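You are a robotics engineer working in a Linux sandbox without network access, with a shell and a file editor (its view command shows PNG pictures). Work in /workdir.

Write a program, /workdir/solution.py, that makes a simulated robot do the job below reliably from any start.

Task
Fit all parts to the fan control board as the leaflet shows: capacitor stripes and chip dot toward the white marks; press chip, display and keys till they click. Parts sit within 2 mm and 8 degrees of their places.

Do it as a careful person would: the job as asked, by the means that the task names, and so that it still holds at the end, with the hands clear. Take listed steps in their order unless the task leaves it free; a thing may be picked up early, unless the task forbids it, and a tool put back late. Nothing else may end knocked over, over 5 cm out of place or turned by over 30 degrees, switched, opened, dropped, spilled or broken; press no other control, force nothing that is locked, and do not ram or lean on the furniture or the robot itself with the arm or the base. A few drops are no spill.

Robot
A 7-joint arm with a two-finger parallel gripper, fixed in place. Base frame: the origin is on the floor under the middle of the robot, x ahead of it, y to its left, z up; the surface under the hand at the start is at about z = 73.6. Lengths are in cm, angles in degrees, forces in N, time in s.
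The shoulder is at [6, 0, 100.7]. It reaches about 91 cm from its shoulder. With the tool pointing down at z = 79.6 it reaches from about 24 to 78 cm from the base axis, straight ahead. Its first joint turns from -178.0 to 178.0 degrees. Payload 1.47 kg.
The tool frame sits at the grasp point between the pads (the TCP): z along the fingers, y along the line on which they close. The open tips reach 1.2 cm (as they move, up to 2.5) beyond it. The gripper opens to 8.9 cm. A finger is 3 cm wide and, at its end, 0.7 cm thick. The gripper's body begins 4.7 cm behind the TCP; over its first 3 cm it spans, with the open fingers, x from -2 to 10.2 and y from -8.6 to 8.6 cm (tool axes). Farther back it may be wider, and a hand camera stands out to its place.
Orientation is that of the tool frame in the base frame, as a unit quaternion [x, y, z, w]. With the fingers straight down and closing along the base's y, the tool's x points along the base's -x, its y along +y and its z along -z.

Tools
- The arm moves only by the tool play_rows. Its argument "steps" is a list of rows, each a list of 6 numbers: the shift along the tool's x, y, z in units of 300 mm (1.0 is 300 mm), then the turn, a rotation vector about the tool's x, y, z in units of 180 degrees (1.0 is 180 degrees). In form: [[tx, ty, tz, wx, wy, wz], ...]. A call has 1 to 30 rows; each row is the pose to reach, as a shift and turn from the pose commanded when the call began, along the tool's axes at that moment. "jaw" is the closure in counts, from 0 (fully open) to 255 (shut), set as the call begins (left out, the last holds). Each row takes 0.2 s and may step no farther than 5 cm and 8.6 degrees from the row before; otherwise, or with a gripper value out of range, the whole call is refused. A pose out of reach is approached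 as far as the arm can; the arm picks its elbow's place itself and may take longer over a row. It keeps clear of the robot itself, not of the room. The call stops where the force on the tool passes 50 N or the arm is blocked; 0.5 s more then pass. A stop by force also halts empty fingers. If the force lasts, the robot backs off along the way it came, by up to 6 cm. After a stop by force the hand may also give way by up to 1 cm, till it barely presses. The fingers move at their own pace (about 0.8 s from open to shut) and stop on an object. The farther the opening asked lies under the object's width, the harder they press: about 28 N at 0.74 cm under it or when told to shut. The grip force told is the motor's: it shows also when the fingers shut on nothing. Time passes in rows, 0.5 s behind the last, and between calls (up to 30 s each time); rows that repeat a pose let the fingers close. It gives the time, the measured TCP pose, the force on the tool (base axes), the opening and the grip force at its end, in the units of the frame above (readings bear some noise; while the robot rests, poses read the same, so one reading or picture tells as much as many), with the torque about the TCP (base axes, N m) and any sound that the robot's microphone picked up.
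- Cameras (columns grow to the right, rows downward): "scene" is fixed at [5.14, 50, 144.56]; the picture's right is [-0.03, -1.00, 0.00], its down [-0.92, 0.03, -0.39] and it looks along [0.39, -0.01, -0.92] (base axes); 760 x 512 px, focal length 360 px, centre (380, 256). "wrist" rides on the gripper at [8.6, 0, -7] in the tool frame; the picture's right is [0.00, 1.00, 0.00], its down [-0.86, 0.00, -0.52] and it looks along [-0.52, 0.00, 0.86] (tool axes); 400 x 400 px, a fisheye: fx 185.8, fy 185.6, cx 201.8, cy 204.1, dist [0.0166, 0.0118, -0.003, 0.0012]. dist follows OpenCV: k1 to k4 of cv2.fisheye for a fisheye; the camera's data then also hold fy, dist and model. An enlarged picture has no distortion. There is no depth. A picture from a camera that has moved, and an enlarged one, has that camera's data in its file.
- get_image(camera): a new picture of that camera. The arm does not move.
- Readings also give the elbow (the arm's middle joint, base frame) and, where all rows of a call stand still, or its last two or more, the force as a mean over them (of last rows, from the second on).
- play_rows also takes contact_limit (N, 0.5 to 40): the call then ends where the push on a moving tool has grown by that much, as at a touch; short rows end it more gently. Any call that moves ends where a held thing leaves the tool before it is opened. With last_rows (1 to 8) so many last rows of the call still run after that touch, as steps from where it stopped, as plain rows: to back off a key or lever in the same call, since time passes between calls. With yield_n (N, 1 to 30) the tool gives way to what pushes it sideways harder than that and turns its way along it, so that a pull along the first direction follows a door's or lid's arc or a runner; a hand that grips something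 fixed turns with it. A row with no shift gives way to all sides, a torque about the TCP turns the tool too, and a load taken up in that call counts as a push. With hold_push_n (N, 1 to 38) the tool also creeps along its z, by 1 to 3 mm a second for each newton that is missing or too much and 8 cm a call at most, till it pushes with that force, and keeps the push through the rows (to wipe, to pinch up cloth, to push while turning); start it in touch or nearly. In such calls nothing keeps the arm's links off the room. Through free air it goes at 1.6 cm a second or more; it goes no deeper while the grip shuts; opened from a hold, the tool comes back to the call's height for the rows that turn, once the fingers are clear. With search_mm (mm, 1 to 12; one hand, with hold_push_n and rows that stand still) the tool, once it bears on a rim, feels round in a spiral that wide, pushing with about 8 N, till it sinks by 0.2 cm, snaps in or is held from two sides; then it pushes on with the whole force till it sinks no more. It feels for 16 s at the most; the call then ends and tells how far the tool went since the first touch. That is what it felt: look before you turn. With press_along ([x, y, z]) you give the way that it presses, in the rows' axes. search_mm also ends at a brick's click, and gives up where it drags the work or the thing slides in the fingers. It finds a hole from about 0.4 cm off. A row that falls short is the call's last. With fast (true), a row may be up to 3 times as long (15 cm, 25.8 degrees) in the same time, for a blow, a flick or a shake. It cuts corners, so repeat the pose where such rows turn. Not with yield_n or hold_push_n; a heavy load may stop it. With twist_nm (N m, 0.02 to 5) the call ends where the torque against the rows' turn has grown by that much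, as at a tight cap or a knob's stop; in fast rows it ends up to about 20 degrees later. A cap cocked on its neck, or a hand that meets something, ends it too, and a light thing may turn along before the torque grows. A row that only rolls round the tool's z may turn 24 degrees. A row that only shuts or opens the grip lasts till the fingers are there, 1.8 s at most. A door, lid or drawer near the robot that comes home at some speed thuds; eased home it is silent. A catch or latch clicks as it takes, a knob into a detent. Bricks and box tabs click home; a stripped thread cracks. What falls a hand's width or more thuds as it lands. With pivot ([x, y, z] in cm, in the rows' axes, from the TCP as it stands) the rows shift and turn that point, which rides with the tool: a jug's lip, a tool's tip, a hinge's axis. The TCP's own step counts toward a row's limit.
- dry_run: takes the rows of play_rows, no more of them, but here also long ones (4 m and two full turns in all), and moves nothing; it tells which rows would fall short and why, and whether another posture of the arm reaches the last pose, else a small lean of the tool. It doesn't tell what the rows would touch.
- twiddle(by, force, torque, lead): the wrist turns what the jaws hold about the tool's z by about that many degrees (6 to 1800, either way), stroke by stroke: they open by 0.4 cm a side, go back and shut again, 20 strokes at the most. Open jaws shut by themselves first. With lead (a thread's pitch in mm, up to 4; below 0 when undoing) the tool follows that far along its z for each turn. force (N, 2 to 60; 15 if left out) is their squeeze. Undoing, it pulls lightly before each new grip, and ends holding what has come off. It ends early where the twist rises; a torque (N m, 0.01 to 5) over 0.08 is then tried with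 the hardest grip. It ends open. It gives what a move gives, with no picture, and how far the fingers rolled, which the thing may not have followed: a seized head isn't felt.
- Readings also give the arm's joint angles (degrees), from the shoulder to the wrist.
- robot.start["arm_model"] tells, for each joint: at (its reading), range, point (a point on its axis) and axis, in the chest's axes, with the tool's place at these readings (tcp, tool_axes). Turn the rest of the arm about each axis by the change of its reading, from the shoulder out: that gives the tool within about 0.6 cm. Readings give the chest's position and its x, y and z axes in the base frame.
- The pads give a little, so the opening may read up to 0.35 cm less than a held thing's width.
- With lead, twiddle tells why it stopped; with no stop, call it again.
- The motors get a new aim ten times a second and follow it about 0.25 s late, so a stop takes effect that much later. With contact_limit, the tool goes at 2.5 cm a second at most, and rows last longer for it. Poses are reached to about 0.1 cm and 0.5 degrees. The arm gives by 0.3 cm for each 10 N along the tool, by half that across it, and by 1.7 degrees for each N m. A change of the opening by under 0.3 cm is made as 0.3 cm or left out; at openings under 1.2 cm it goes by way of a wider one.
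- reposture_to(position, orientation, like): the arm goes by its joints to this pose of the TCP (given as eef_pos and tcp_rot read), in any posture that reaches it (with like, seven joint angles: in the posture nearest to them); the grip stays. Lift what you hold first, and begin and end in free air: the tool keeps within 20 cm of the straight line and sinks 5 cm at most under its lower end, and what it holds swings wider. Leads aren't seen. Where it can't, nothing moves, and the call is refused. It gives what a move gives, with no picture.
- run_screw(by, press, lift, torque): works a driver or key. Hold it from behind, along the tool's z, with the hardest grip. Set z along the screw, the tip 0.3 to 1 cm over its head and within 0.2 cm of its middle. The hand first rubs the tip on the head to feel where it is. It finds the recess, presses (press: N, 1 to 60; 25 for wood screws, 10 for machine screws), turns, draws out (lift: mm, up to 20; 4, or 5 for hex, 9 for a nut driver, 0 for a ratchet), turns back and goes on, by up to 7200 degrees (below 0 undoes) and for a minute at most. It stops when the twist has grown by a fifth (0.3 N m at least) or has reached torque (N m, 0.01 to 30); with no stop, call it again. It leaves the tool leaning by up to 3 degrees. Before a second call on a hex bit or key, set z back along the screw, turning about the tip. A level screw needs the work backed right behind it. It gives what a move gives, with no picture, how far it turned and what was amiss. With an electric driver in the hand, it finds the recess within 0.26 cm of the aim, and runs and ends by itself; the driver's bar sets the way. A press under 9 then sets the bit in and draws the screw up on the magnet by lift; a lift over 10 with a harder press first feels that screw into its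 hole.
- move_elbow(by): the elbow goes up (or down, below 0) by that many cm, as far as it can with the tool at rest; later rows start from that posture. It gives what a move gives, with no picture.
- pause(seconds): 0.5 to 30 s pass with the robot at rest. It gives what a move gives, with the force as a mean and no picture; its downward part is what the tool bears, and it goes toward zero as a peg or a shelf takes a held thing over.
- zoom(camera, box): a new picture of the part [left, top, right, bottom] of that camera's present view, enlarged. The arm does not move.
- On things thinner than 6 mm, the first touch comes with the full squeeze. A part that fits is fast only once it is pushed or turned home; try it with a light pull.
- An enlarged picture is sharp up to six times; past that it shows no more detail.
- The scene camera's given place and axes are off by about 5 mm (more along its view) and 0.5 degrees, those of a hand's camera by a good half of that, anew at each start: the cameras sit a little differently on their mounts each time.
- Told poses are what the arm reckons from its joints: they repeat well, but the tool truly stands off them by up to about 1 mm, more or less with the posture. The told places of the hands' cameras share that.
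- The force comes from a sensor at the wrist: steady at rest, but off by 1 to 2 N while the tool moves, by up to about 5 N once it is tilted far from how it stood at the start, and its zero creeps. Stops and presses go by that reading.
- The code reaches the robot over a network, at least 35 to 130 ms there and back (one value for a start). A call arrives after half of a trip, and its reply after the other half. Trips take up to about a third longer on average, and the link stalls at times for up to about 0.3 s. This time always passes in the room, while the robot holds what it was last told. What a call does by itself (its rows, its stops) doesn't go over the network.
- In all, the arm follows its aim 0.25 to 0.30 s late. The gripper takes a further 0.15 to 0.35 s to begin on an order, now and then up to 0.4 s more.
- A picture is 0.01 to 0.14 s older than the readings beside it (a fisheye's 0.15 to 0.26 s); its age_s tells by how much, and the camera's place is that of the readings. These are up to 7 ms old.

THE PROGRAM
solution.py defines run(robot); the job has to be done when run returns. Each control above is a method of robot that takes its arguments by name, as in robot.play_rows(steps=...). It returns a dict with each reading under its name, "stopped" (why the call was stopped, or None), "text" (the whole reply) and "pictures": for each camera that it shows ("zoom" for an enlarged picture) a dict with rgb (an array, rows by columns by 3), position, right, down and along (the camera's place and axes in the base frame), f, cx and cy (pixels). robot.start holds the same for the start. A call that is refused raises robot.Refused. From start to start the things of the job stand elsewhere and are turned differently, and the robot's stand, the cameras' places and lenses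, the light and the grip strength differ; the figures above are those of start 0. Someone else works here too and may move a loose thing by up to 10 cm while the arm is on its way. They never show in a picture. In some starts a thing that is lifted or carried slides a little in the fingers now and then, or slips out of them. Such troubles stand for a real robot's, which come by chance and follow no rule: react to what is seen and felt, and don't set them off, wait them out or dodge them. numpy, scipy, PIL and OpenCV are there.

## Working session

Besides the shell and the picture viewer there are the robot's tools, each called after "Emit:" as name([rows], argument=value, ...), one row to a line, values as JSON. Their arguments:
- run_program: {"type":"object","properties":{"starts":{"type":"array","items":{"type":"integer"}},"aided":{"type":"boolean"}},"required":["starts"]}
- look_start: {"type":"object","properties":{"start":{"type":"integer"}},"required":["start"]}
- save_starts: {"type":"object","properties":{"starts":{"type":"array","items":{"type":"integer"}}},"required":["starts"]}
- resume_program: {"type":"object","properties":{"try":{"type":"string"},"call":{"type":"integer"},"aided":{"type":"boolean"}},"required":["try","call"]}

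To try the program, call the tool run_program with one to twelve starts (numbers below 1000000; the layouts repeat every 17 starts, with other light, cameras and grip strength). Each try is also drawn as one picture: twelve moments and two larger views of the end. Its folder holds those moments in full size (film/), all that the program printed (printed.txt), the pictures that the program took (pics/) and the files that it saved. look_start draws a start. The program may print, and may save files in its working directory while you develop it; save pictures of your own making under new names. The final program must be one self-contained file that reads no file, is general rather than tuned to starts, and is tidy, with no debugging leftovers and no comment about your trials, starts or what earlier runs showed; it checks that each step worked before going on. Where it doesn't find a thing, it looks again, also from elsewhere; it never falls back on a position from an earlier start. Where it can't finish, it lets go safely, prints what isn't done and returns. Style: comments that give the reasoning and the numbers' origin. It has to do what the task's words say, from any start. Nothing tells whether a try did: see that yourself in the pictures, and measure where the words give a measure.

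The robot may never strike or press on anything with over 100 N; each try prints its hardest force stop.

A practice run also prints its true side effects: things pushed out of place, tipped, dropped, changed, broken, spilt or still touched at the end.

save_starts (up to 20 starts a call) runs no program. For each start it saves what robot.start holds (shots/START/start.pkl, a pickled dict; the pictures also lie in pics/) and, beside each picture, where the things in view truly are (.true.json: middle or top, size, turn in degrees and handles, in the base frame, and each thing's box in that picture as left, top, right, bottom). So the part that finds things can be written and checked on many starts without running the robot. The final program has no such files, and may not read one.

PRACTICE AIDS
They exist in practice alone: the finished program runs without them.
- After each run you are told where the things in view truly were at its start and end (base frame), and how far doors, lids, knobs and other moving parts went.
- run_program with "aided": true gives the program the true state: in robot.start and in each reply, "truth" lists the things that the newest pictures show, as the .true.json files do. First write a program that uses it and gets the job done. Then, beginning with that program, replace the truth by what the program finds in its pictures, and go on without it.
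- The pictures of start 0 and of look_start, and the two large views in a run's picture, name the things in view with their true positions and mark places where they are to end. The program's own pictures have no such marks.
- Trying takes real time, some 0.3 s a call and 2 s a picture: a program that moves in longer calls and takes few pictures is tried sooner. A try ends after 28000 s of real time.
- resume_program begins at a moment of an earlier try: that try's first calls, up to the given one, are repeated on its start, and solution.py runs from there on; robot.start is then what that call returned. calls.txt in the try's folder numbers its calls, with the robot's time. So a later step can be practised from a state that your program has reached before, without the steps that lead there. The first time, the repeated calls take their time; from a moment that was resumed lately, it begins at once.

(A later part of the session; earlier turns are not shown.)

View /workdir/runs/036_start61/film.png

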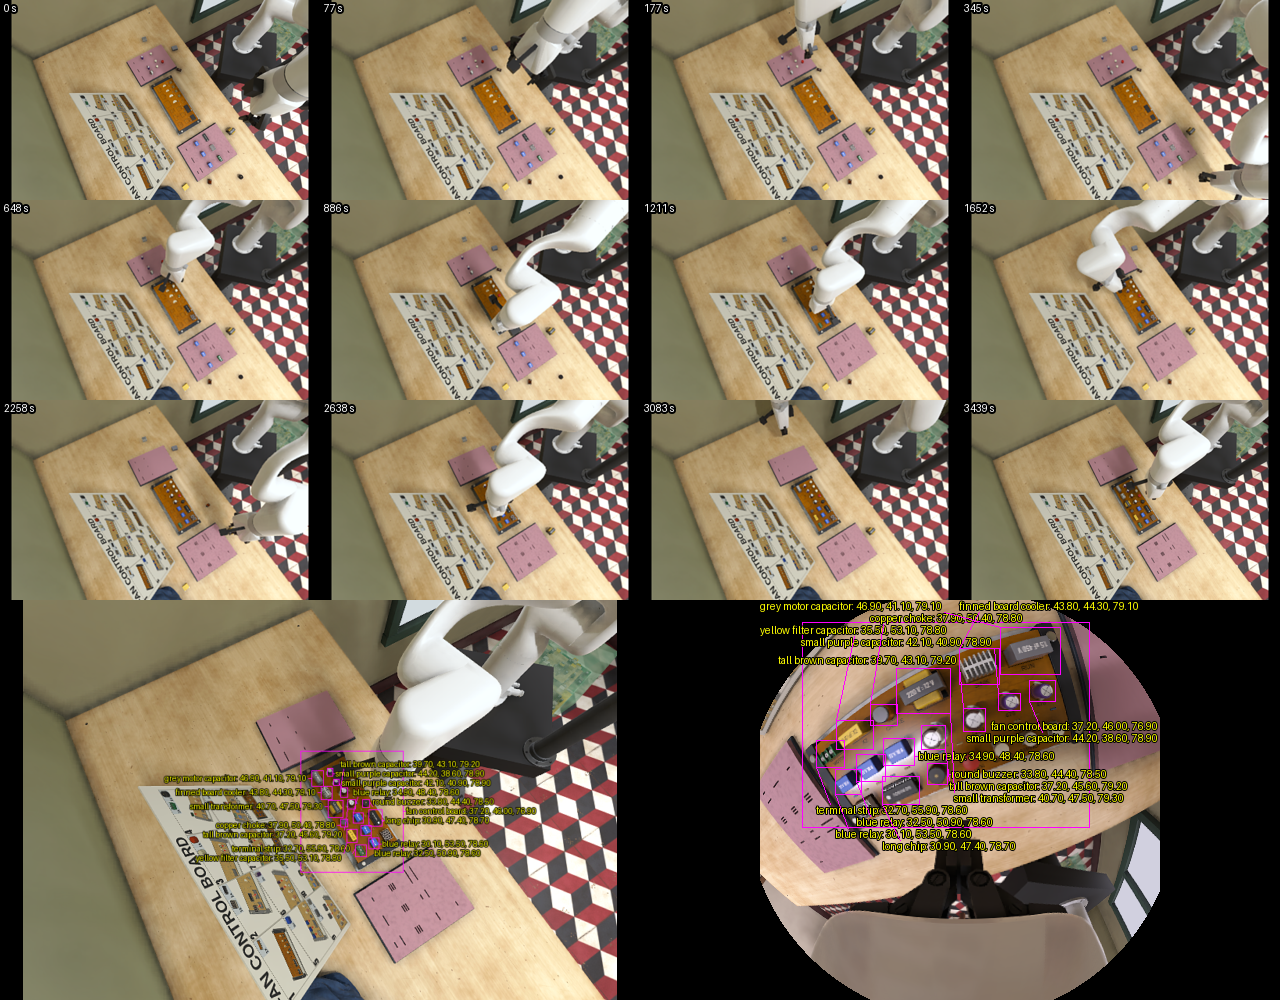

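```bash
cd /workdir; grep -E '=====|PRINT|review|survey' runs/036_start66/log.txt | cut -c1-170; ls -la runs/036_start66 | grep -v -E '\.pkl?$'; tail -3 runs/036_start66/calls.txt
```

```text
[91 78s/96 v49] survey 27 patches 0 things
[91 78s/96 v49] ===== display (-10.3, -3.6, 0.58)
[345 406s/542 v145] ===== chip (-5.4, -3.6, 0.5)
[388 464s/637 v152] ===== white key (5.1, -3.6, 0.4)
[428 525s/715 v159] ===== white key (7.8, -3.6, 0.4)
[468 580s/785 v166] ===== white key (10.5, -3.6, 0.4)
[508 634s/860 v173] ===== red key (2.2, -3.6, 0.4)
[548 691s/954 v180] ===== terminal strip (-10.3, 3.6, 0)
[594 757s/1055 v187] ===== buzzer (-1.2, -3.6, 0)
[673 873s/1262 v201] ===== relay (-10.3, 0, 0)
[725 943s/1550 v209] ===== relay (-6.8, 0, 0)
[778 1015s/2000 v217] ===== relay (-3.3, 0, 0)
[831 1090s/2446 v225] ===== purple capacitor (7.1, 0, 0)
[877 1154s/2840 v232] ===== purple capacitor (10.2, 0, 0)
[924 1224s/3325 v239] ===== brown capacitor (0.3, -0.2, 0)
[936 1241s/3462 v240] PRINT brown capacitor: it slipped out of the fingers
[1020 1379s/4582 v256] ===== brown capacitor (3.8, -0.2, 0)
[1085 1481s/5373 v263] ===== choke (-2.7, 3.6, 0)
[1497 2151s/11397 v354] PRINT choke: it slipped out of the fingers
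[1610 2325s/13259 v376] ===== yellow capacitor (-6.3, 3.6, 0)
[1725 2503s/15154 v397] ===== grey capacitor (10.2, 3.6, 0)
[1824 2653s/16235 v416] ===== cooler (5.8, 3.6, 0)
[1959 2865s/17682 v441] ===== transformer (1.3, 3.6, 0)
[2013 2932s/18161 v453]   review terminal strip False 0.14
[2022 2942s/18228 v456]   review terminal strip False 0.14
[2022 2942s/18229 v456] ===== terminal strip (-10.3, 3.6, 0)
total 120904
drwxr-xr-x   4 agent agent  36864 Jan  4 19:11 .
drwxr-xr-x 151 agent agent   4096 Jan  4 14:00 ..
drwxr-xr-x   2 agent agent 122880 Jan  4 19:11 .link
-rw-r--r--   1 agent agent  44322 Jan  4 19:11 log.txt
drwxr-xr-x   2 agent agent  36864 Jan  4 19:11 pics
-rw-r--r--   1 agent agent     84 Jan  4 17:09 printed.txt
-rw-r--r--   1 agent agent 138942 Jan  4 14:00 solution.pytail: cannot open 'runs/036_start66/calls.txt' for reading: No such file or directory
```

```bash
cd /workdir; awk '/===== terminal strip/{c++} c==1' runs/036_start66/log.txt | sed -n '1,75p' | cut -c1-190
```

```text
[548 691s/954 v180] ===== terminal strip (-10.3, 3.6, 0)
[548 691s/954 v180]   plan r64 t0 -> seat c0.9 w1.2 lean0/0 tip[-0.   0.   0.5] y[ 0. -1. -0.]
[552 697s/960 v181]   confirm [ 0.02 -0.01  0.01] rate 0.76 T[ 0.05  0.02 -0.15] tilt 0/0 yaw 180
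[560 710s/978 v181]   draw -0.17
[564 714s/985 v182]   load [-0.02 -0.04 -0.02] [ 0.  0. -0.] w 1.19 18.7 sup 0.6 T[ 0.06  0.03 -0.1 ] tilt 0/0 yaw -180
[567 720s/995 v183]   load [ 0.03  0.04 -0.5 ] [-0.  0.  0.] w 1.19 19.4 sup 0.63 T[ 0.   -0.05 -0.07] tilt 0/0 yaw -179
[568 720s/996 v184]   board True [-0.04 -0.03  0.  ] -0.0
[571 724s/1002 v185]   load [ 0.01 -0.05  0.  ] [ 0.  0. -0.] w 1.19 18.9 sup 0.62 T[-0.09 -0.06 -0.14] tilt 0/0 yaw -179
[574 728s/1009 v185]    tap [-0.01  0.1   0.53] [-0.5  -0.96  5.55]
[577 733s/1017 v185]    tap [-0.02  0.01  0.18] [ 0.27 -0.11  0.21]
[578 734s/1019 v185]    eased [-0.02  0.01  0.18] [ 0.28 -0.12  0.06]
[583 740s/1026 v186]   board True [-0.04 -0.01 -0.  ] 0.05
[584 740s/1027 v187]    seat [0.01 0.06 0.1 ] 0.72 0.6 T[-0.02 -0.02 -0.1 ] tilt 0/0 yaw 180
[588 749s/1038 v187]    top [ 0.04  0.02 -0.01]
[592 754s/1051 v187]    pressed [ 0.05  0.03 -0.02] [-3.89 -7.41 22.91] False
[594 757s/1055 v187] ===== buzzer (-1.2, -3.6, 0)
[594 757s/1056 v187]   plan r82 t31 -> t25 [-1.45 63.35 73.56] c5.4 w1.6 lean59/64 tip[0.2 0.3 1.8] y[ 0.87 -0.5  -0.  ]
[598 765s/1063 v188]   confirm [-0.01 -0.12 -0.  ] rate 0.66 T[ 0.03  0.05 -0.13] tilt 31/31 yaw -7
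[606 776s/1074 v189]   load [-0.06 -0.08 -0.1 ] [ 0. -6.  0.] w 1.73 21.0 sup 0.76 T[ 0.01  0.03 -0.03] tilt 33/36 yaw -5
[611 785s/1086 v190]   load [-0.24  0.01 -0.08] [-0.  2. -0.] w 1.65 19.0 sup 0.81 T[ 0.09  0.03 -0.1 ] tilt 20/23 yaw 0
[624 804s/1107 v193]  id [190, 191, 192] [-1.71 63.45 73.1 ] 0.65 buzzer True T[ 0.09 -0.07 -0.1 ] tilt 31/31 yaw -4
[624 804s/1108 v193]   plan r64 t31 -> seat c2.3 w1.6 lean16/15 tip[0.  0.6 0.6] y[ 1. -0.  0.]
[628 812s/1113 v194]   confirm [-0.02 -0.    0.  ] rate 0.66 T[ 0.1  -0.08 -0.11] tilt 31/31 yaw -10
[636 824s/1125 v195]   load [-0.04 -0.04 -0.06] [-0. -0.  0.] w 1.73 21.8 sup 0.63 T[ 0.1  -0.06 -0.07] tilt 31/31 yaw -10
[639 827s/1130 v196]   load [ 0.04 -0.01  0.02] [-0. -0.  0.] w 1.73 21.9 sup 0.64 T[ 0.01 -0.07 -0.16] tilt 5/0 yaw -9
[640 827s/1131 v197]   board True [ 0.03  0.02 -0.  ] -0.01
[643 831s/1136 v198]   load [ 0.   -0.02  0.  ] [-0. -0.  0.] w 1.73 21.9 sup 0.67 T[ 0.04 -0.09 -0.13] tilt 5/0 yaw -10
[646 836s/1143 v198]    tap [0.02 0.04 0.58] [-1.35 -1.08  5.93]
[649 840s/1150 v198]    tap [0.06 0.06 0.45] [-1.82 -2.39  5.72]
[651 843s/1157 v198]    pushed [0.06 0.07 0.44] [-3.08 -4.3  13.33]
[653 844s/1163 v199]   load [-0.01 -0.01 -0.01] [-0. -0.  0.] w 1.73 21.4 sup 0.64 T[-0.05 -0.04 -0.09] tilt 5/0 yaw -10
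[656 849s/1178 v199]    tap [0.04 0.07 0.21] [ 2.7   1.33 -0.46]
[657 850s/1182 v199]    eased [0.02 0.08 0.21] [ 2.93  1.39 -0.51]
[662 856s/1200 v200]   board True [0.01 0.01 0.  ] -0.03
[663 856s/1201 v201]    seat [-0.06  0.09  0.18] 2.99 0.56 T[ 0.02 -0.01 -0.05] tilt 0/0 yaw 1
[667 864s/1227 v201]    top [-0.01 -0.02 -0.02]
[671 870s/1251 v201]    pressed [-0.02 -0.02 -0.06] [-5.48 -6.54 25.55] False
[673 873s/1262 v201] ===== relay (-10.3, 0, 0)
[673 873s/1262 v201]   plan r64 t0 -> seat c0.9 w1.6 lean0/0 tip[-0.   0.   0.5] y[0. 1. 0.]
[677 878s/1277 v202]   confirm [-0.01 -0.03  0.  ] rate 0.85 T[ 0.01 -0.05 -0.06] tilt 0/0 yaw 0
[685 892s/1318 v202]   draw -0.31
[689 896s/1333 v203]   load [ 0.05 -0.02 -0.06] [-0. -0. -0.] w 1.57 20.1 sup 0.67 T[-0.02 -0.04 -0.08] tilt 0/1 yaw 1
[692 899s/1342 v204]   load [ 0.04  0.01 -0.12] [-0. -0.  0.] w 1.57 19.8 sup 0.75 T[-0.01  0.07  0.09] tilt 0/0 yaw -0
[693 899s/1343 v205]   board True [-0.05 -0.04  0.  ] -0.02
[696 903s/1358 v206]   load [ 0.   -0.04  0.  ] [ 0. -0. -0.] w 1.57 19.5 sup 0.77 T[-0.09  0.02  0.04] tilt 0/0 yaw -0
[699 908s/1380 v206]    tap [-0.03  0.09  0.39] [-0.39 -0.83  3.36]
[702 912s/1400 v206]    tap [0.04 0.04 0.26] [-0.71 -3.13  5.8 ]
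[705 916s/1424 v206]    pushed [ 0.07  0.04 -0.1 ] [-2.61 -4.5  15.49]
[707 917s/1436 v207]   load [-0.01 -0.   -0.01] [-0. -0.  0.] w 1.57 19.6 sup 0.81 T[0.01 0.   0.09] tilt 0/0 yaw 1
[708 919s/1445 v207]    eased [ 0.06  0.03 -0.11] [-1.51 -4.45  7.82]
[713 925s/1474 v208]   board True [-0.02  0.   -0.  ] 0.02
[714 925s/1474 v209]    seat [ 0.   -0.   -0.04] 1.19 0.61 T[ 0.09 -0.02 -0.02] tilt 0/0 yaw 1
[718 933s/1499 v209]    top [ 0.03  0.03 -0.01]
[723 940s/1536 v209]    pressed [ 0.02  0.04 -0.03] [-4.18 -7.81 26.41] False
[725 943s/1550 v209] ===== relay (-6.8, 0, 0)
[725 943s/1551 v209]   plan r67 t0 -> seat c0.9 w1.6 lean5/5 tip[-0.   0.   0.6] y[0. 1. 0.]
[729 948s/1575 v210]   confirm [-0.03 -0.05  0.  ] rate 0.82 T[-0.01 -0.03 -0.03] tilt 0/0 yaw -0
[737 961s/1662 v210]   draw -0.14
[741 965s/1690 v211]   load [ 0.13 -0.02 -0.16] [-0.  2.  0.] w 1.57 20.1 sup 0.78 T[-0.07  0.03  0.1 ] tilt 0/2 yaw -0
[744 969s/1714 v212]   load [-0.07 -0.01  0.04] [-0. -0. -0.] w 1.57 20.0 sup 0.77 T[-0.    0.01  0.05] tilt 2/0 yaw 0
[745 969s/1716 v213]   board True [0.03 0.01 0.  ] -0.03
[748 973s/1749 v214]   load [ 0.03  0.   -0.04] [-0. -0.  0.] w 1.57 20.1 sup 0.78 T[-0.04  0.02  0.09] tilt 2/0 yaw 1
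[751 978s/1782 v214]    tap [0.02 0.15 0.37] [-0.54 -0.76  4.57]
[754 983s/1808 v214]    tap [ 0.02 -0.05  0.32] [-1.38 -2.84  5.61]
[758 988s/1844 v214]    pushed [0.06 0.08 0.07] [-3.35 -6.33 22.8 ]
[760 990s/1853 v215]   load [ 0.09 -0.01  0.07] [-0.  0.  0.] w 1.57 19.7 sup 0.76 T[-0.1   0.06  0.16] tilt 1/1 yaw 1
[761 991s/1861 v215]    eased [0.15 0.05 0.01] [-0.85 -3.76  9.73]
[766 998s/1893 v216]   board True [ 0.    0.02 -0.  ] -0.02
[767 998s/1894 v217]    seat [-0.03 -0.    0.21] 1.59 0.62 T[ 0.04 -0.03  0.18] tilt 1/0 yaw -0
[771 1005s/1933 v217]    top [-0.01 -0.03  0.22]
[776 1012s/1983 v217]    pressed [ 0.02 -0.03 -0.02] [-3.84 -5.99 23.32] False
[778 1015s/2000 v217] ===== relay (-3.3, 0, 0)
[778 1015s/2000 v217]   plan r69 t0 -> seat c0.9 w1.6 lean0/0 tip[-0.   0.   0.5] y[0. 1. 0.]
[782 1020s/2027 v218]   confirm [ 0.   -0.03 -0.  ] rate 0.86 T[ 0.01 -0.04 -0.07] tilt 0/0 yaw -0
[790 1034s/2100 v218]   draw -0.32
```

```bash
cd /workdir/dev; cat s2.py; cat q2.py; sed -n '/2013 2932/,$p' ../runs/036_start66/log.txt | cut -c1-200; ls -la ../runs/036_start66/*.pkl | tail -4
```

```text
"""changes of seated parts' truth over time"""
from common import *
def job(d):
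    out=[]; last={}
    for f in sorted(glob.glob(d+'/[0-9]*_*.pkl'),key=lambda f:int(os.path.basename(f).split('_')[0])):
        T=load(f)['truth']; B=[t for t in T if t['name']=='fan control board']
        if not B: continue
        B=pose(B[0]['centre'])@spin(B[0]['yaw'])
        for t in T:
            sh=NM.get(t['name']); p=apply(inv(B),t['centre'])
            for s,pl in SEATS:
                if s is sh and norm(p[:2]-pl[:2])<1.2 and p[2]<3.2:
                    h=last.setdefault((s.name,pl),[]); h.append((os.path.basename(f)[:9],round(p[2],1),t.get('tilt')))
    for k,h in last.items():
        i=max([j for j,e in enumerate(h[:8]) if 'check' in e[0]][:1],default=0); h=h[i+2:]
        if h and (np.ptp([e[1] for e in h])>.15 or max(e[2] for e in h)>2):
            out.append(f'{d[-7:]} {k} '+str([e for j,e in enumerate(h) if j==0 or e[1:]!=h[j-1][1:]][:7]).replace('np.float64',''))
    return out
if __name__=='__main__':
    for o in Pool(2).map(job,sorted(glob.glob(f'../runs/{sys.argv[1]}*'))): 
        for l in o: print(l[:230])
from common import *
d='../runs/'+sys.argv[1]; ims=[]
for n in sys.argv[4:]:
    v=vn(d,int(n)); im=u8(v.rgb); im=cv2.resize(im,(int(sys.argv[3]),)*2,interpolation=cv2.INTER_AREA); cv2.putText(im,n,(5,20),0,.6,(255,255,0),2); ims.append(im)
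c=int(sys.argv[2])
while len(ims)%c: ims.append(0*ims[0])
cv2.imwrite('../v/a.png',np.vstack([np.hstack(ims[i:i+c]) for i in range(0,len(ims),c)])[...,::-1])
[2013 2932s/18161 v453]   review terminal strip False 0.14
[2022 2942s/18228 v456]   review terminal strip False 0.14
[2022 2942s/18229 v456] ===== terminal strip (-10.3, 3.6, 0)
[2032 2956s/18323 v459]  id [456, 457, 458] [37.51 53.67 75.78] 0.36 terminal strip True T[-0.02 -0.08 -0.48] tilt 5/0 yaw 1
[2041 2968s/18407 v462]  id [456, 457, 458, 459, 460, 461] [37.51 53.67 75.78] 0.39 terminal strip True T[-0.02 -0.08 -0.46] tilt 5/0 yaw 0
[2054 2986s/18532 v467]   board False [ 0.   -0.01  0.  ] -0.02
[2088 3009s/18687 v488] POSTURE [ 28.88   1.27  -0.08 111.2    1.85  52.61  -6.6 ] [46.6, 1.1, -17.9, 111.5, 2.5, 52.3, -7.2]
-rw-r--r-- 1 agent agent 256957 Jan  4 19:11 ../runs/036_start66/490_scan.pkl
-rw-r--r-- 1 agent agent 237211 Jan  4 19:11 ../runs/036_start66/491_scan.pkl
-rw-r--r-- 1 agent agent 223184 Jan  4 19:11 ../runs/036_start66/492_scan.pkl
-rw-r--r-- 1 agent agent 224448 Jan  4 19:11 ../runs/036_start66/493_scan.pkl
```

```bash
cd /workdir/dev; timeout 500 python3 s2.py 036; python3 q2.py 036_start66 4 400 449 450 453 454 455 456 457 458
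```

```text
start56 ('relay', (-3.3, 0, 0)) [('292_look_', (1.7), 0), ('358_track', (1.8), 8), ('360_confi', (1.8), 7), ('385_check', (1.8), 6), ('399_board', (1.7), 0)]
start59 ('brown capacitor', (0.3, -0.2, 0)) [('265_look_', (2.6), 1), ('281_look_', (2.6), 2), ('282_look_', (2.6), 1), ('287_look_', (2.3), 1), ('288_track', (2.2), 0)]
start61 ('terminal strip', (-10.3, 3.6, 0)) [('233_look_', (1.7), 0), ('246_track', (1.9), 2), ('248_confi', (1.7), 0)]
start65 ('relay', (-6.8, 0, 0)) [('207_look_', (1.7), 0), ('216_look_', (1.7), 1), ('217_track', (1.8), 6), ('233_confi', (1.8), 5), ('280_track', (1.8), 4), ('302_board', (1.8), 3)]
start66 ('terminal strip', (-10.3, 3.6, 0)) [('188_look_', (1.7), 0), ('198_look_', (1.3), 5)]
```

View /workdir/v/a.png

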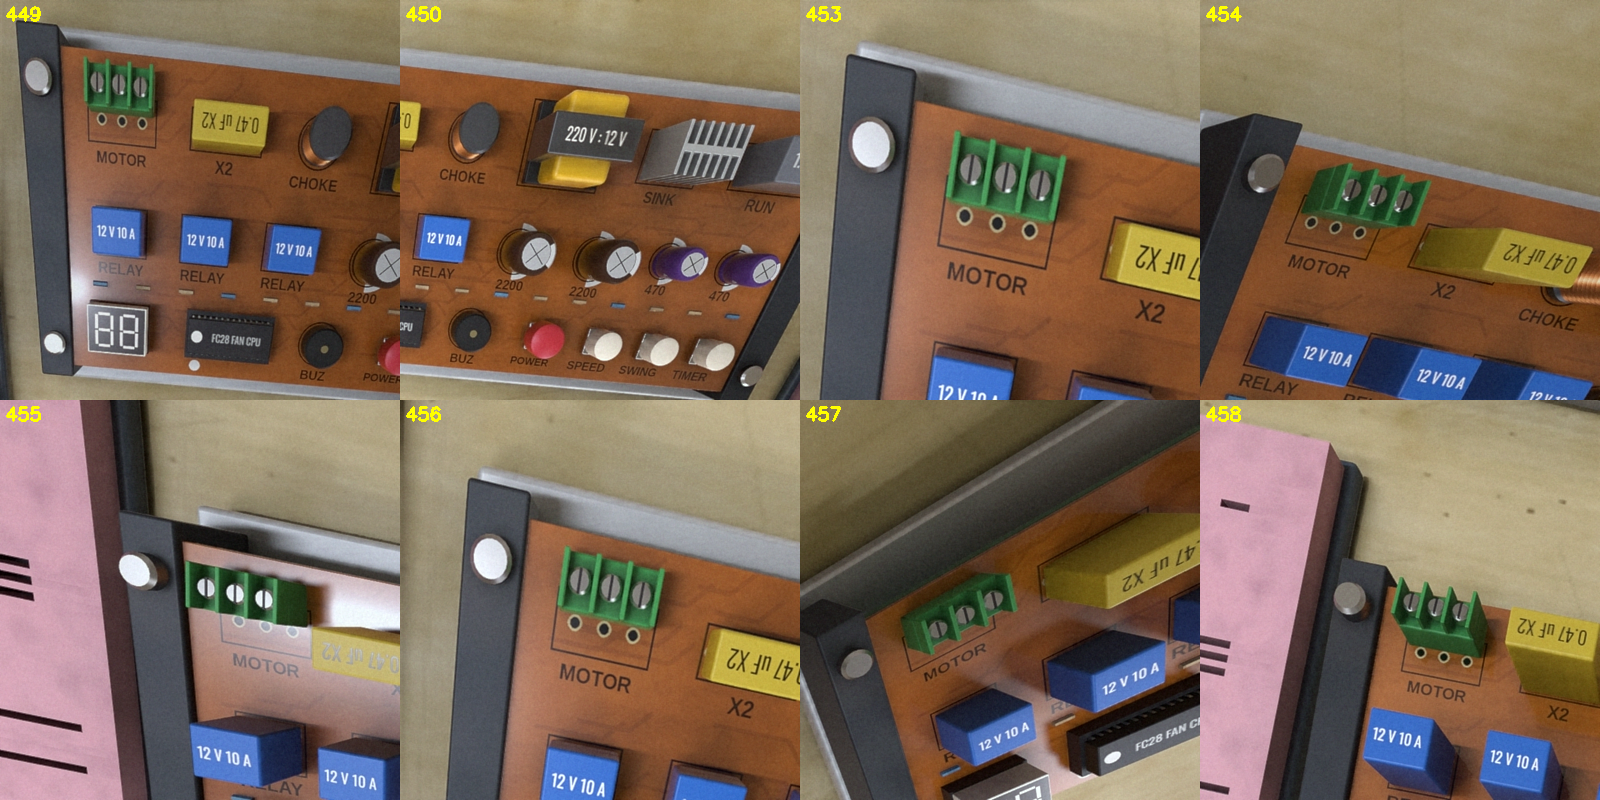

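```bash
cd /workdir; sed -n '/===== choke/,/===== yellow/p' runs/036_start66/log.txt | grep -E 'plan|PRINT|haul| id ' | cut -c1-190; cat src/45_identify.py
```

```text
[1085 1481s/5374 v263]   plan r80 t90 -> t90 [-0.81 63.07 74.54] c2.4 w1.5 lean25/29 tip[0.  0.  1.3] y[ 0.99 -0.14  0.  ]
[1113 1522s/5713 v269]  id [266, 267, 268] [-1.62 63.51 73.1 ] 0.64 choke False T[ 0.05 -0.06 -0.09] tilt 90/90 yaw 179
[1122 1536s/5828 v272]  id [266, 267, 268, 269, 270, 271] [-1.62 63.51 73.1 ] 0.62 choke True T[ 0.03 -0.06 -0.07] tilt 90/90 yaw 179
[1122 1536s/5829 v272]   plan r64 t90 -> t90 [-1.   62.8  74.54] c1.6 w1.5 lean0/15 tip[0.2 0.6 1. ] y[ 0.94 -0.34  0.  ]
[1150 1584s/6248 v278]  id [275, 276, 277] [-1.63 63.51 73.1 ] 0.61 choke False T[ 0.07 -0.06 -0.08] tilt 90/90 yaw 180
[1159 1597s/6363 v281]  id [275, 276, 277, 278, 279, 280] [-1.63 63.51 73.1 ] 0.62 choke True T[ 0.07 -0.06 -0.07] tilt 90/90 yaw 180
[1159 1597s/6364 v281]   plan r64 t90 -> t90 [-1.   62.8  74.54] c1.6 w1.5 lean0/15 tip[0.2 0.6 1. ] y[ 0.93 -0.36  0.  ]
[1187 1644s/6763 v287]  id [284, 285, 286] [-1.69 63.44 73.1 ] 0.62 choke False T[ 0.12 -0.05 -0.08] tilt 90/90 yaw -180
[1196 1656s/6864 v290]  id [284, 285, 286, 287, 288, 289] [-1.69 63.44 73.1 ] 0.63 choke True T[ 0.12 -0.07 -0.08] tilt 90/90 yaw -180
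[1196 1656s/6864 v290]   plan r64 t90 -> t90 [-1.   62.8  74.54] c1.6 w1.5 lean0/15 tip[0.2 0.6 1. ] y[-0.94  0.34 -0.  ]
[1224 1705s/7270 v296]  id [293, 294, 295] [-1.69 63.52 73.1 ] 0.62 choke False T[ 0.08 -0.01 -0.08] tilt 90/90 yaw -179
[1233 1718s/7377 v299]  id [293, 294, 295, 296, 297, 298] [-1.69 63.52 73.1 ] 0.63 choke True T[ 0.07 -0.02 -0.08] tilt 90/90 yaw -179
[1233 1718s/7378 v299]   plan r64 t90 -> t90 [-1.   62.8  74.54] c1.9 w1.5 lean15/21 tip[0.1 0.2 1.3] y[ 0.95 -0.31  0.  ]
[1261 1765s/7759 v305]  id [302, 303, 304] [-1.68 63.52 73.1 ] 0.61 choke True T[ 0.03 -0.1  -0.1 ] tilt 90/90 yaw -179
[1261 1765s/7760 v305]   plan r64 t90 -> t90 [-1.   64.15 74.54] c1.9 w1.5 lean15/21 tip[-0.1  0.3  1.3] y[-0.97 -0.26 -0.  ]
[1289 1812s/8182 v311]  id [308, 309, 310] [-1.62 63.51 73.1 ] 0.65 choke True T[ 0.04 -0.12 -0.1 ] tilt 90/90 yaw -179
[1289 1812s/8183 v311]   plan r64 t90 -> t90 [-2.45 64.02 74.54] c1.5 w1.5 lean0/15 tip[-0.2  0.6  1. ] y[-0.95 -0.31 -0.  ]
[1317 1858s/8600 v317]  id [314, 315, 316] [-1.64 63.52 73.1 ] 0.64 choke True T[ 0.08 -0.1  -0.08] tilt 90/90 yaw -179
[1317 1858s/8600 v317]   plan r64 t90 -> t90 [-1.   64.15 74.54] c1.8 w1.5 lean10/18 tip[-0.1  0.4  1.3] y[-0.98 -0.21 -0.  ]
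[1345 1902s/8993 v323]  id [320, 321, 322] [-1.7  63.46 73.1 ] 0.65 choke True T[ 0.05 -0.07 -0.13] tilt 90/90 yaw -179
[1345 1902s/8994 v323]   plan r64 t90 -> t90 [-1.   62.8  74.54] c1.5 w1.5 lean0/15 tip[0.1 0.7 1. ] y[ 0.99 -0.1   0.  ]
[1373 1946s/9416 v329]  id [326, 327, 328] [-1.63 63.55 73.1 ] 0.61 choke True T[ 0.05 -0.05 -0.07] tilt 90/90 yaw -180
[1373 1946s/9417 v329]   plan r64 t90 -> t90 [-1.92 64.39 74.54] c2.2 w1.5 lean15/21 tip[-0.1  0.2  0.9] y[-0.87 -0.5  -0.  ]
[1402 1996s/9858 v335]  id [332, 333, 334] [-1.65 63.46 73.1 ] 0.63 choke True T[ 0.1  -0.02 -0.08] tilt 90/90 yaw -180
[1402 1996s/9859 v335]   plan r64 t90 -> t90 [-1.92 64.39 74.54] c1.5 w1.5 lean0/15 tip[-0.4  0.5  1. ] y[-0.84 -0.54 -0.  ]
[1430 2039s/10280 v341]  id [338, 339, 340] [-1.69 63.5  73.1 ] 0.64 choke True T[ 0.09 -0.01 -0.05] tilt 90/90 yaw -179
[1430 2039s/10282 v341]   plan r64 t90 -> t90 [-2.45 64.02 74.54] c2.1 w1.5 lean15/21 tip[-0.1  0.2  0.6] y[-0.96 -0.28 -0.  ]
[1458 2084s/10727 v347]  id [344, 345, 346] [-1.61 63.51 73.1 ] 0.63 choke True T[ 0.09 -0.02 -0.05] tilt 90/90 yaw -179
[1458 2084s/10728 v347]   plan r64 t90 -> t90 [-2.45 64.02 74.54] c2.6 w1.5 lean25/29 tip[ 0. -0. -0.] y[-0.95 -0.31 -0.  ]
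[1486 2129s/11177 v353]  id [350, 351, 352] [-1.67 63.42 73.1 ] 0.62 choke True T[ 0.07 -0.03 -0.08] tilt 90/90 yaw -179
[1486 2129s/11178 v353]   plan r64 t90 -> t90 [-1.92 64.39 74.54] c2.6 w1.5 lean25/29 tip[ 0. -0. -0.] y[0.86 0.52 0.  ]
[1497 2151s/11397 v354] PRINT choke: it slipped out of the fingers
[1508 2166s/11553 v357]  id [354, 355, 356] [-2.33 63.92 73.1 ] 0.63 choke True T[ 0.05 -0.03 -0.09] tilt 90/90 yaw -179
[1508 2166s/11554 v357]   plan r65 t90 -> t90 [-1.92 64.39 74.54] c3.0 w1.5 lean0/15 tip[-0.3  0.6  1. ] y[0.87 0.5  0.  ]
[1536 2215s/12039 v363]  id [360, 361, 362] [-1.72 63.5  73.1 ] 0.63 choke True T[ 0.06  0.   -0.09] tilt 90/90 yaw -180
[1536 2215s/12039 v363]   plan r64 t90 -> t90 [-1.59 64.42 74.54] c2.1 w1.5 lean15/21 tip[-0.1  0.2  1. ] y[-0.85 -0.53 -0.  ]
[1564 2259s/12504 v369]  id [366, 367, 368] [-1.7  63.53 73.1 ] 0.62 choke True T[ 0.06 -0.05 -0.1 ] tilt 90/90 yaw -179
[1564 2259s/12504 v369]   plan r64 t90 -> seat c4.6 w1.5 lean65/25 tip[ 0.6 -0.4  1.1] y[-0.62 -0.79 -0.  ]


# ---------------------------------------------------------------------------
# Telling which part lies somewhere, and how
# ---------------------------------------------------------------------------

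# Each colour's tones (brightness against the picture's median) and their spreads.
COLOURS = {
    "black": ((-1.0, 0.02, 0.02), (0.35, 0.06, 0.10)),
    "iron": ((-0.7, 0.05, -0.03), (0.40, 0.10, 0.13)),
    "grey": ((-0.4, -0.01, 0.07), (0.33, 0.05, 0.07)),
    "glass": ((-0.4, 0.03, 0.05), (0.60, 0.06, 0.07)),
    "metal": ((-0.35, 0.01, -0.01), (0.50, 0.06, 0.08)),
    "silver": ((0.15, 0.0, 0.04), (0.30, 0.06, 0.08)),
    "white": ((0.1, 0.05, -0.03), (0.35, 0.08, 0.07)),
    "red": ((-0.7, 0.95, 0.02), (0.35, 0.25, 0.20)),
    "copper": ((-1.15, 0.76, -0.5), (0.40, 0.22, 0.32)),
    "brown": ((-1.05, 0.27, -0.1), (0.35, 0.11, 0.13)),
    "yellow": ((-0.35, 0.15, -0.88), (0.40, 0.09, 0.30)),
    "green": ((-0.75, -0.53, -0.36), (0.35, 0.20, 0.15)),
    "blue": ((-0.45, -0.36, 0.52), (0.40, 0.20, 0.15)),
    "purple": ((-0.75, 0.35, 0.45), (0.35, 0.15, 0.18)),
}
SURE, LIKELY = 0.48, 0.36  # parts score over 0.5; knots, print and folds of cloth under 0.35
SEATED = 0.22  # among its neighbours on the board a part scores over 0.3, an empty seat 0.1
Match = namedtuple("Match", "score shape pose way_is_clear", defaults=[False])


def likeness(found, colours):
    """From 1 where tones are those of the named colours, to 0."""
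    mean, spread = np.array([COLOURS[name] for name in colours]).transpose(1, 0, 2)
    return 1 / (1 + ((((found - mean) / spread) ** 2).sum(-1) / 5) ** 3)


def colour_support(shape, X, views, others):
    found = [np.zeros(1)]
    for view in views:
        points, colours = shape.skin(X, view.eye)
        seen = view.shows(points, others)
        if seen.any():
            found.append(likeness(view.tones_at(points[seen]), colours[seen]))
    return np.concatenate(found).mean()


def print_support(shape, X, views, others):
    """How well the shades on the part agree with its marks: summed correlations."""
    score = 0.0
    for view, (points, shades, faint, par) in product(views, shape.prints):
        seen = (view.shows(apply(X, points), others)
                & ~shape.bodies.hide(apply(inv(X), view.eye), points, -0.02))
        if seen.sum() > 10:
            found = view.tones_at(apply(X, points[seen]))[:, 0]
            expected = shades[seen] - shades[seen].mean()
            agreement = np.mean(found * expected) / np.hypot(found.std(), faint)
            score += (agreement - par * expected.std()) / shades.std()
    return score


def pin_support(shape, X, views, others):
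    """Above zero if the pins show where they should, below if they are missing there."""
    score = 0.0
    for view, pin in product(views, shape.pins):
        points = pin.centre + np.outer(np.linspace(-0.2, 0.15, 6), UP)
        hidden = shape.bodies.hide(apply(inv(X), view.eye), points, 0.06)
        points = apply(X, points)
        aside = np.cross(X[:3, 2], unit(points[0] - view.eye))  # short for a pin seen end on
        left, on, right = sample(view.streaks, view.project(
            points + np.outer([-0.15, 0, 0.15], unit(aside))[:, None]))
        seen = view.shows(points, others) & ~hidden
        score += np.mean((on - np.minimum(left, right) - 0.2) * seen) * norm(aside)
    return score


def aligned(shape, X, views, others):
    """The views, each shifted to fit the part: the arm's told poses are off by up to 0.1 cm."""
    views = [copy(view) for view in views]
    for view in views:
        sight = rot(swing(UP, X[:3, 3] - view.eye + 1e-3))
        Y = refine(shape, X, [view], [0.1, 0.1, 0.001, 0.01, 0.01, 0.01], sight, others, 0.07)
        view.set_camera(pose((X - Y)[:3, 3]) @ view.camera)
    return views


def way_round(shape, X, views, others, hard_floor, axis):
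    """The likeliest of the poses that have the same outline, and whether it clearly leads.

    axis: the way in which the part's top is expected to point.
    """
    def merit(Y):
        return pin_support(shape, Y, views, others) + print_support(shape, Y, views, others)

    if shape.round and shape.pins and 0.3 < X[2, 2] < 0.95:
        # Tipped, it stands on its rim and both pins.
        return X @ spin(heading(X[2]) + 90), True
    flips = [X, X @ pose(2 * shape.middle, turns(0, 180))][:1 + shape.reversible]
    flips = [Y for Y in flips if apply(Y, UP * shape.foot)[2] > hard_floor - 0.25] or flips
    poses = [Y @ spin(roll) for Y in flips for roll in range(0, shape.period or 1, 6 if shape.round else 180)]
    merits = np.array([merit(Y) + 0.35 * Y[:3, 2] @ axis for Y in poses])
    X = poses[merits.argmax()]
    lead = merits.max() - merits[[shape.misfit(X, Y) > 15 for Y in poses]].max(initial=-9)
    if shape.round and shape.pins:
        X = max((X @ spin(roll) for roll in np.arange(-4.5, 5, 1.5)), key=merit)
    return X, lead > 0.25 or X[2, 2] > 0.95  # upright, it shows no more from elsewhere


def stances(shape, sunk):
    """One rest for each way of lying that looks different; also with its pins sunk, if asked."""
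    found = {}
    for X, _ in [(pose(), 90)] * bool(sunk) + shape.rests:
        key = np.round([X[2, 2], X[2, 3] / 2, abs(X[2, 0]) * (not shape.round)], 1)
        found.setdefault(tuple(key), X)
    return list(found.values())


class Search:
    """Slides a part's edges over views of a patch, at every yaw."""

    SCALE = 12  # pixels per cm

    def __init__(self, views, cells):
        """cells: points on the ground; the part's middle lies over one of them, or nearly."""
        self.centre = cells.mean(0) + 0.8 * UP
        slack = 0.8 if len(cells) * CELL ** 2 > 3 else 1.4  # a small patch may be just one end of it
        reach = min(np.abs(cells - self.centre)[:, :2].max() + slack, 5.0)
        self.steps = round(reach * self.SCALE)
        steps = np.arange(-self.steps, self.steps + 1) / self.SCALE
        self.shifts = grid(-steps, steps, [0])[:, [1, 0, 2]]
        self.allowed = norm((self.centre + self.shifts[:, None] - cells)[..., :2], axis=2).min(1) < slack
        self.tones = np.array([view.tones_at(self.centre + self.shifts[self.allowed])
                               for view in views])
        self.flats = [view.from_above(self.centre, reach + 3.5, self.SCALE) for view in views]
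        self.windows = []
        for flat in self.flats:
            n = len(flat.valid)
            pixels = grid(range(n), range(n))[:, ::-1].reshape(n, n, 2)
            slopes = np.array([flat.slope_across(pixels, np.tile(normal[:2], (n, 1)))
                               for normal in ring(np.arange(8) * 22.5)], np.float32) ** 2
            maps = [blur(m * flat.valid, 0.7) for m in slopes / (slopes + (4 * flat.grain) ** 2)]
            self.windows.append(np.lib.stride_tricks.sliding_window_view(
                np.array(maps), [len(steps)] * 2, (1, 2)))

    def may_be(self, shape):
        """Whether 0.15 square cm of the patch have the colour of the part's bulk."""
        colour = max(shape.solids, key=lambda solid: solid.half.prod()).colour
        return (likeness(self.tones, [colour]) > 0.6).sum(1).mean() > 0.15 * self.SCALE ** 2

    def slide(self, shape, X):
        total = count = 0
        for flat, windows in zip(self.flats, self.windows):
            points, tangents = shape.edges(X, flat.eye)
            points, tangents = (a[::len(a) // 100 + 1] for a in (points, tangents))
            pixels = flat.project(points)
            ways = heading((flat.project(points + 0.01 * tangents) - pixels).T)
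            u, v = np.clip(np.round(pixels).astype(int) - self.steps, 0, windows.shape[1] - 1).T
            total = total + windows[np.round(ways / 22.5 + 4).astype(int) % 8, v, u].sum(0)
            count += len(points)
        scores = total.ravel() * self.allowed / count
        return Match(scores.max(), shape, pose(self.shifts[scores.argmax()]) @ X)

    def matches(self, shape, floor, sunk):
        """The best rough pose for each of the part's stances."""
        for stance in stances(shape, sunk):
            span = 360 if abs(stance[2, 2]) < 0.99 else 1 if shape.round else 180
            tried = []
            for yaw in range(0, span, 9):
                X = spin(yaw) @ stance
                X[:3, 3] += [*(self.centre - apply(X, shape.middle))[:2], floor]
                tried.append(self.slide(shape, X))
            yield max(tried, key=lambda match: match.score)


def fit_lying(shape, X, views, others):
    """A part's exact pose; it may lean on something or hang in the foam, if that fits better."""
    # The two edges of a flange, 0.3 cm apart, are easily taken for each other, and fins fit
    # anywhere along their length.
    starts = [X @ pose(UP * z) for z in ((0, -0.3, 0.3) if shape in (CHOKE, COOLER) else (0,))]
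    X = max((refine(shape, Y, views, [0.3, 0.3, 0.1, 0.01, 0.01, 8], others=others) for Y in starts),
            key=lambda Y: edge_support(shape, Y, views, others))
    free = refine(shape, X, views, [0.3, 0.3, 0.3, 10, 10, 8], others=others, reach=0.15)
    better = edge_support(shape, free, views, others) > 1.1 * edge_support(shape, X, views, others)
    X = free if better and angle_between(free[2, :3], X[2, :3]) > 3 else X
    if shape.round and angle_between(X[:3, 2], UP) < 9:  # its rounded rim makes it seem to lean
        return pose(apply(X, shape.middle), turns(2, heading(X[:3, 0]))) @ pose(-shape.middle)
    return X


def rate(shape, X, views, others):
    return edge_support(shape, X, views, others) * colour_support(shape, X, views, others) ** 0.5


def stands_right(shape, X, views, others):
    """Whether the views show a part straight in its seat, and its marks not on the wrong side."""
    Y = refine(shape, X, views, [0.15, 0.15, 0.15, 6, 6, 3], others=others, reach=0.15)
    if shape.pins and angle_between(Y[:3, 2], UP) > 5:  # what has clicked home cannot lean
        return False
    views = aligned(shape, X, views, others)
    lead = print_support(shape, X, views, others) - print_support(shape, X @ spin(180), views, others)
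    return rate(shape, X, views, others) > SEATED and lead > -0.5


def buried(shape, X, others):
    """The share of a part that would lie inside other things, whose dark rims pass for parts."""
    core = shape.middle + grid(*[(-0.6, 0, 0.6)] * 3) * [*shape.half[:2], shape.height / 2]
    return np.mean(others.distance(apply(X, core) + 0.08 * UP) < 0)


def identify(views, cells, floors, others, shapes, axis):
    """The part that a patch most likely is. floors: heights, each with whether it takes pins."""
    search = Search(views, cells)
    rough = [(match, floor - 9 * sunk) for shape in filter(search.may_be, shapes)
             for floor, sunk in floors for match in search.matches(shape, floor, sunk)
             if buried(shape, match.pose, others) < 0.3]
    rough.sort(key=lambda entry: -entry[0].score * colour_support(*entry[0][1:3], views, others) ** 0.5)
    found = [Match(0.0, None, None)]
    for match, hard_floor in rough[:5]:
        shape, X = match.shape, fit_lying(match.shape, match.pose, views, others)
        X, sure = way_round(shape, X, aligned(shape, X, views, others), others, hard_floor, axis)
        X = fit_lying(shape, X, views, others)
        shown = np.mean([view.shows(shape.edges(X, view.eye)[0], others).mean() for view in views])
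        if shown > 0.35 and buried(shape, X, others) < 0.05:
            score = rate(shape, X, aligned(shape, X, views, others), others)
            found.append(Match(score * (0.9 if X[:3, 2] @ axis < -0.9 else 1), shape, X, sure))
    return max(found, key=lambda match: match.score)
```

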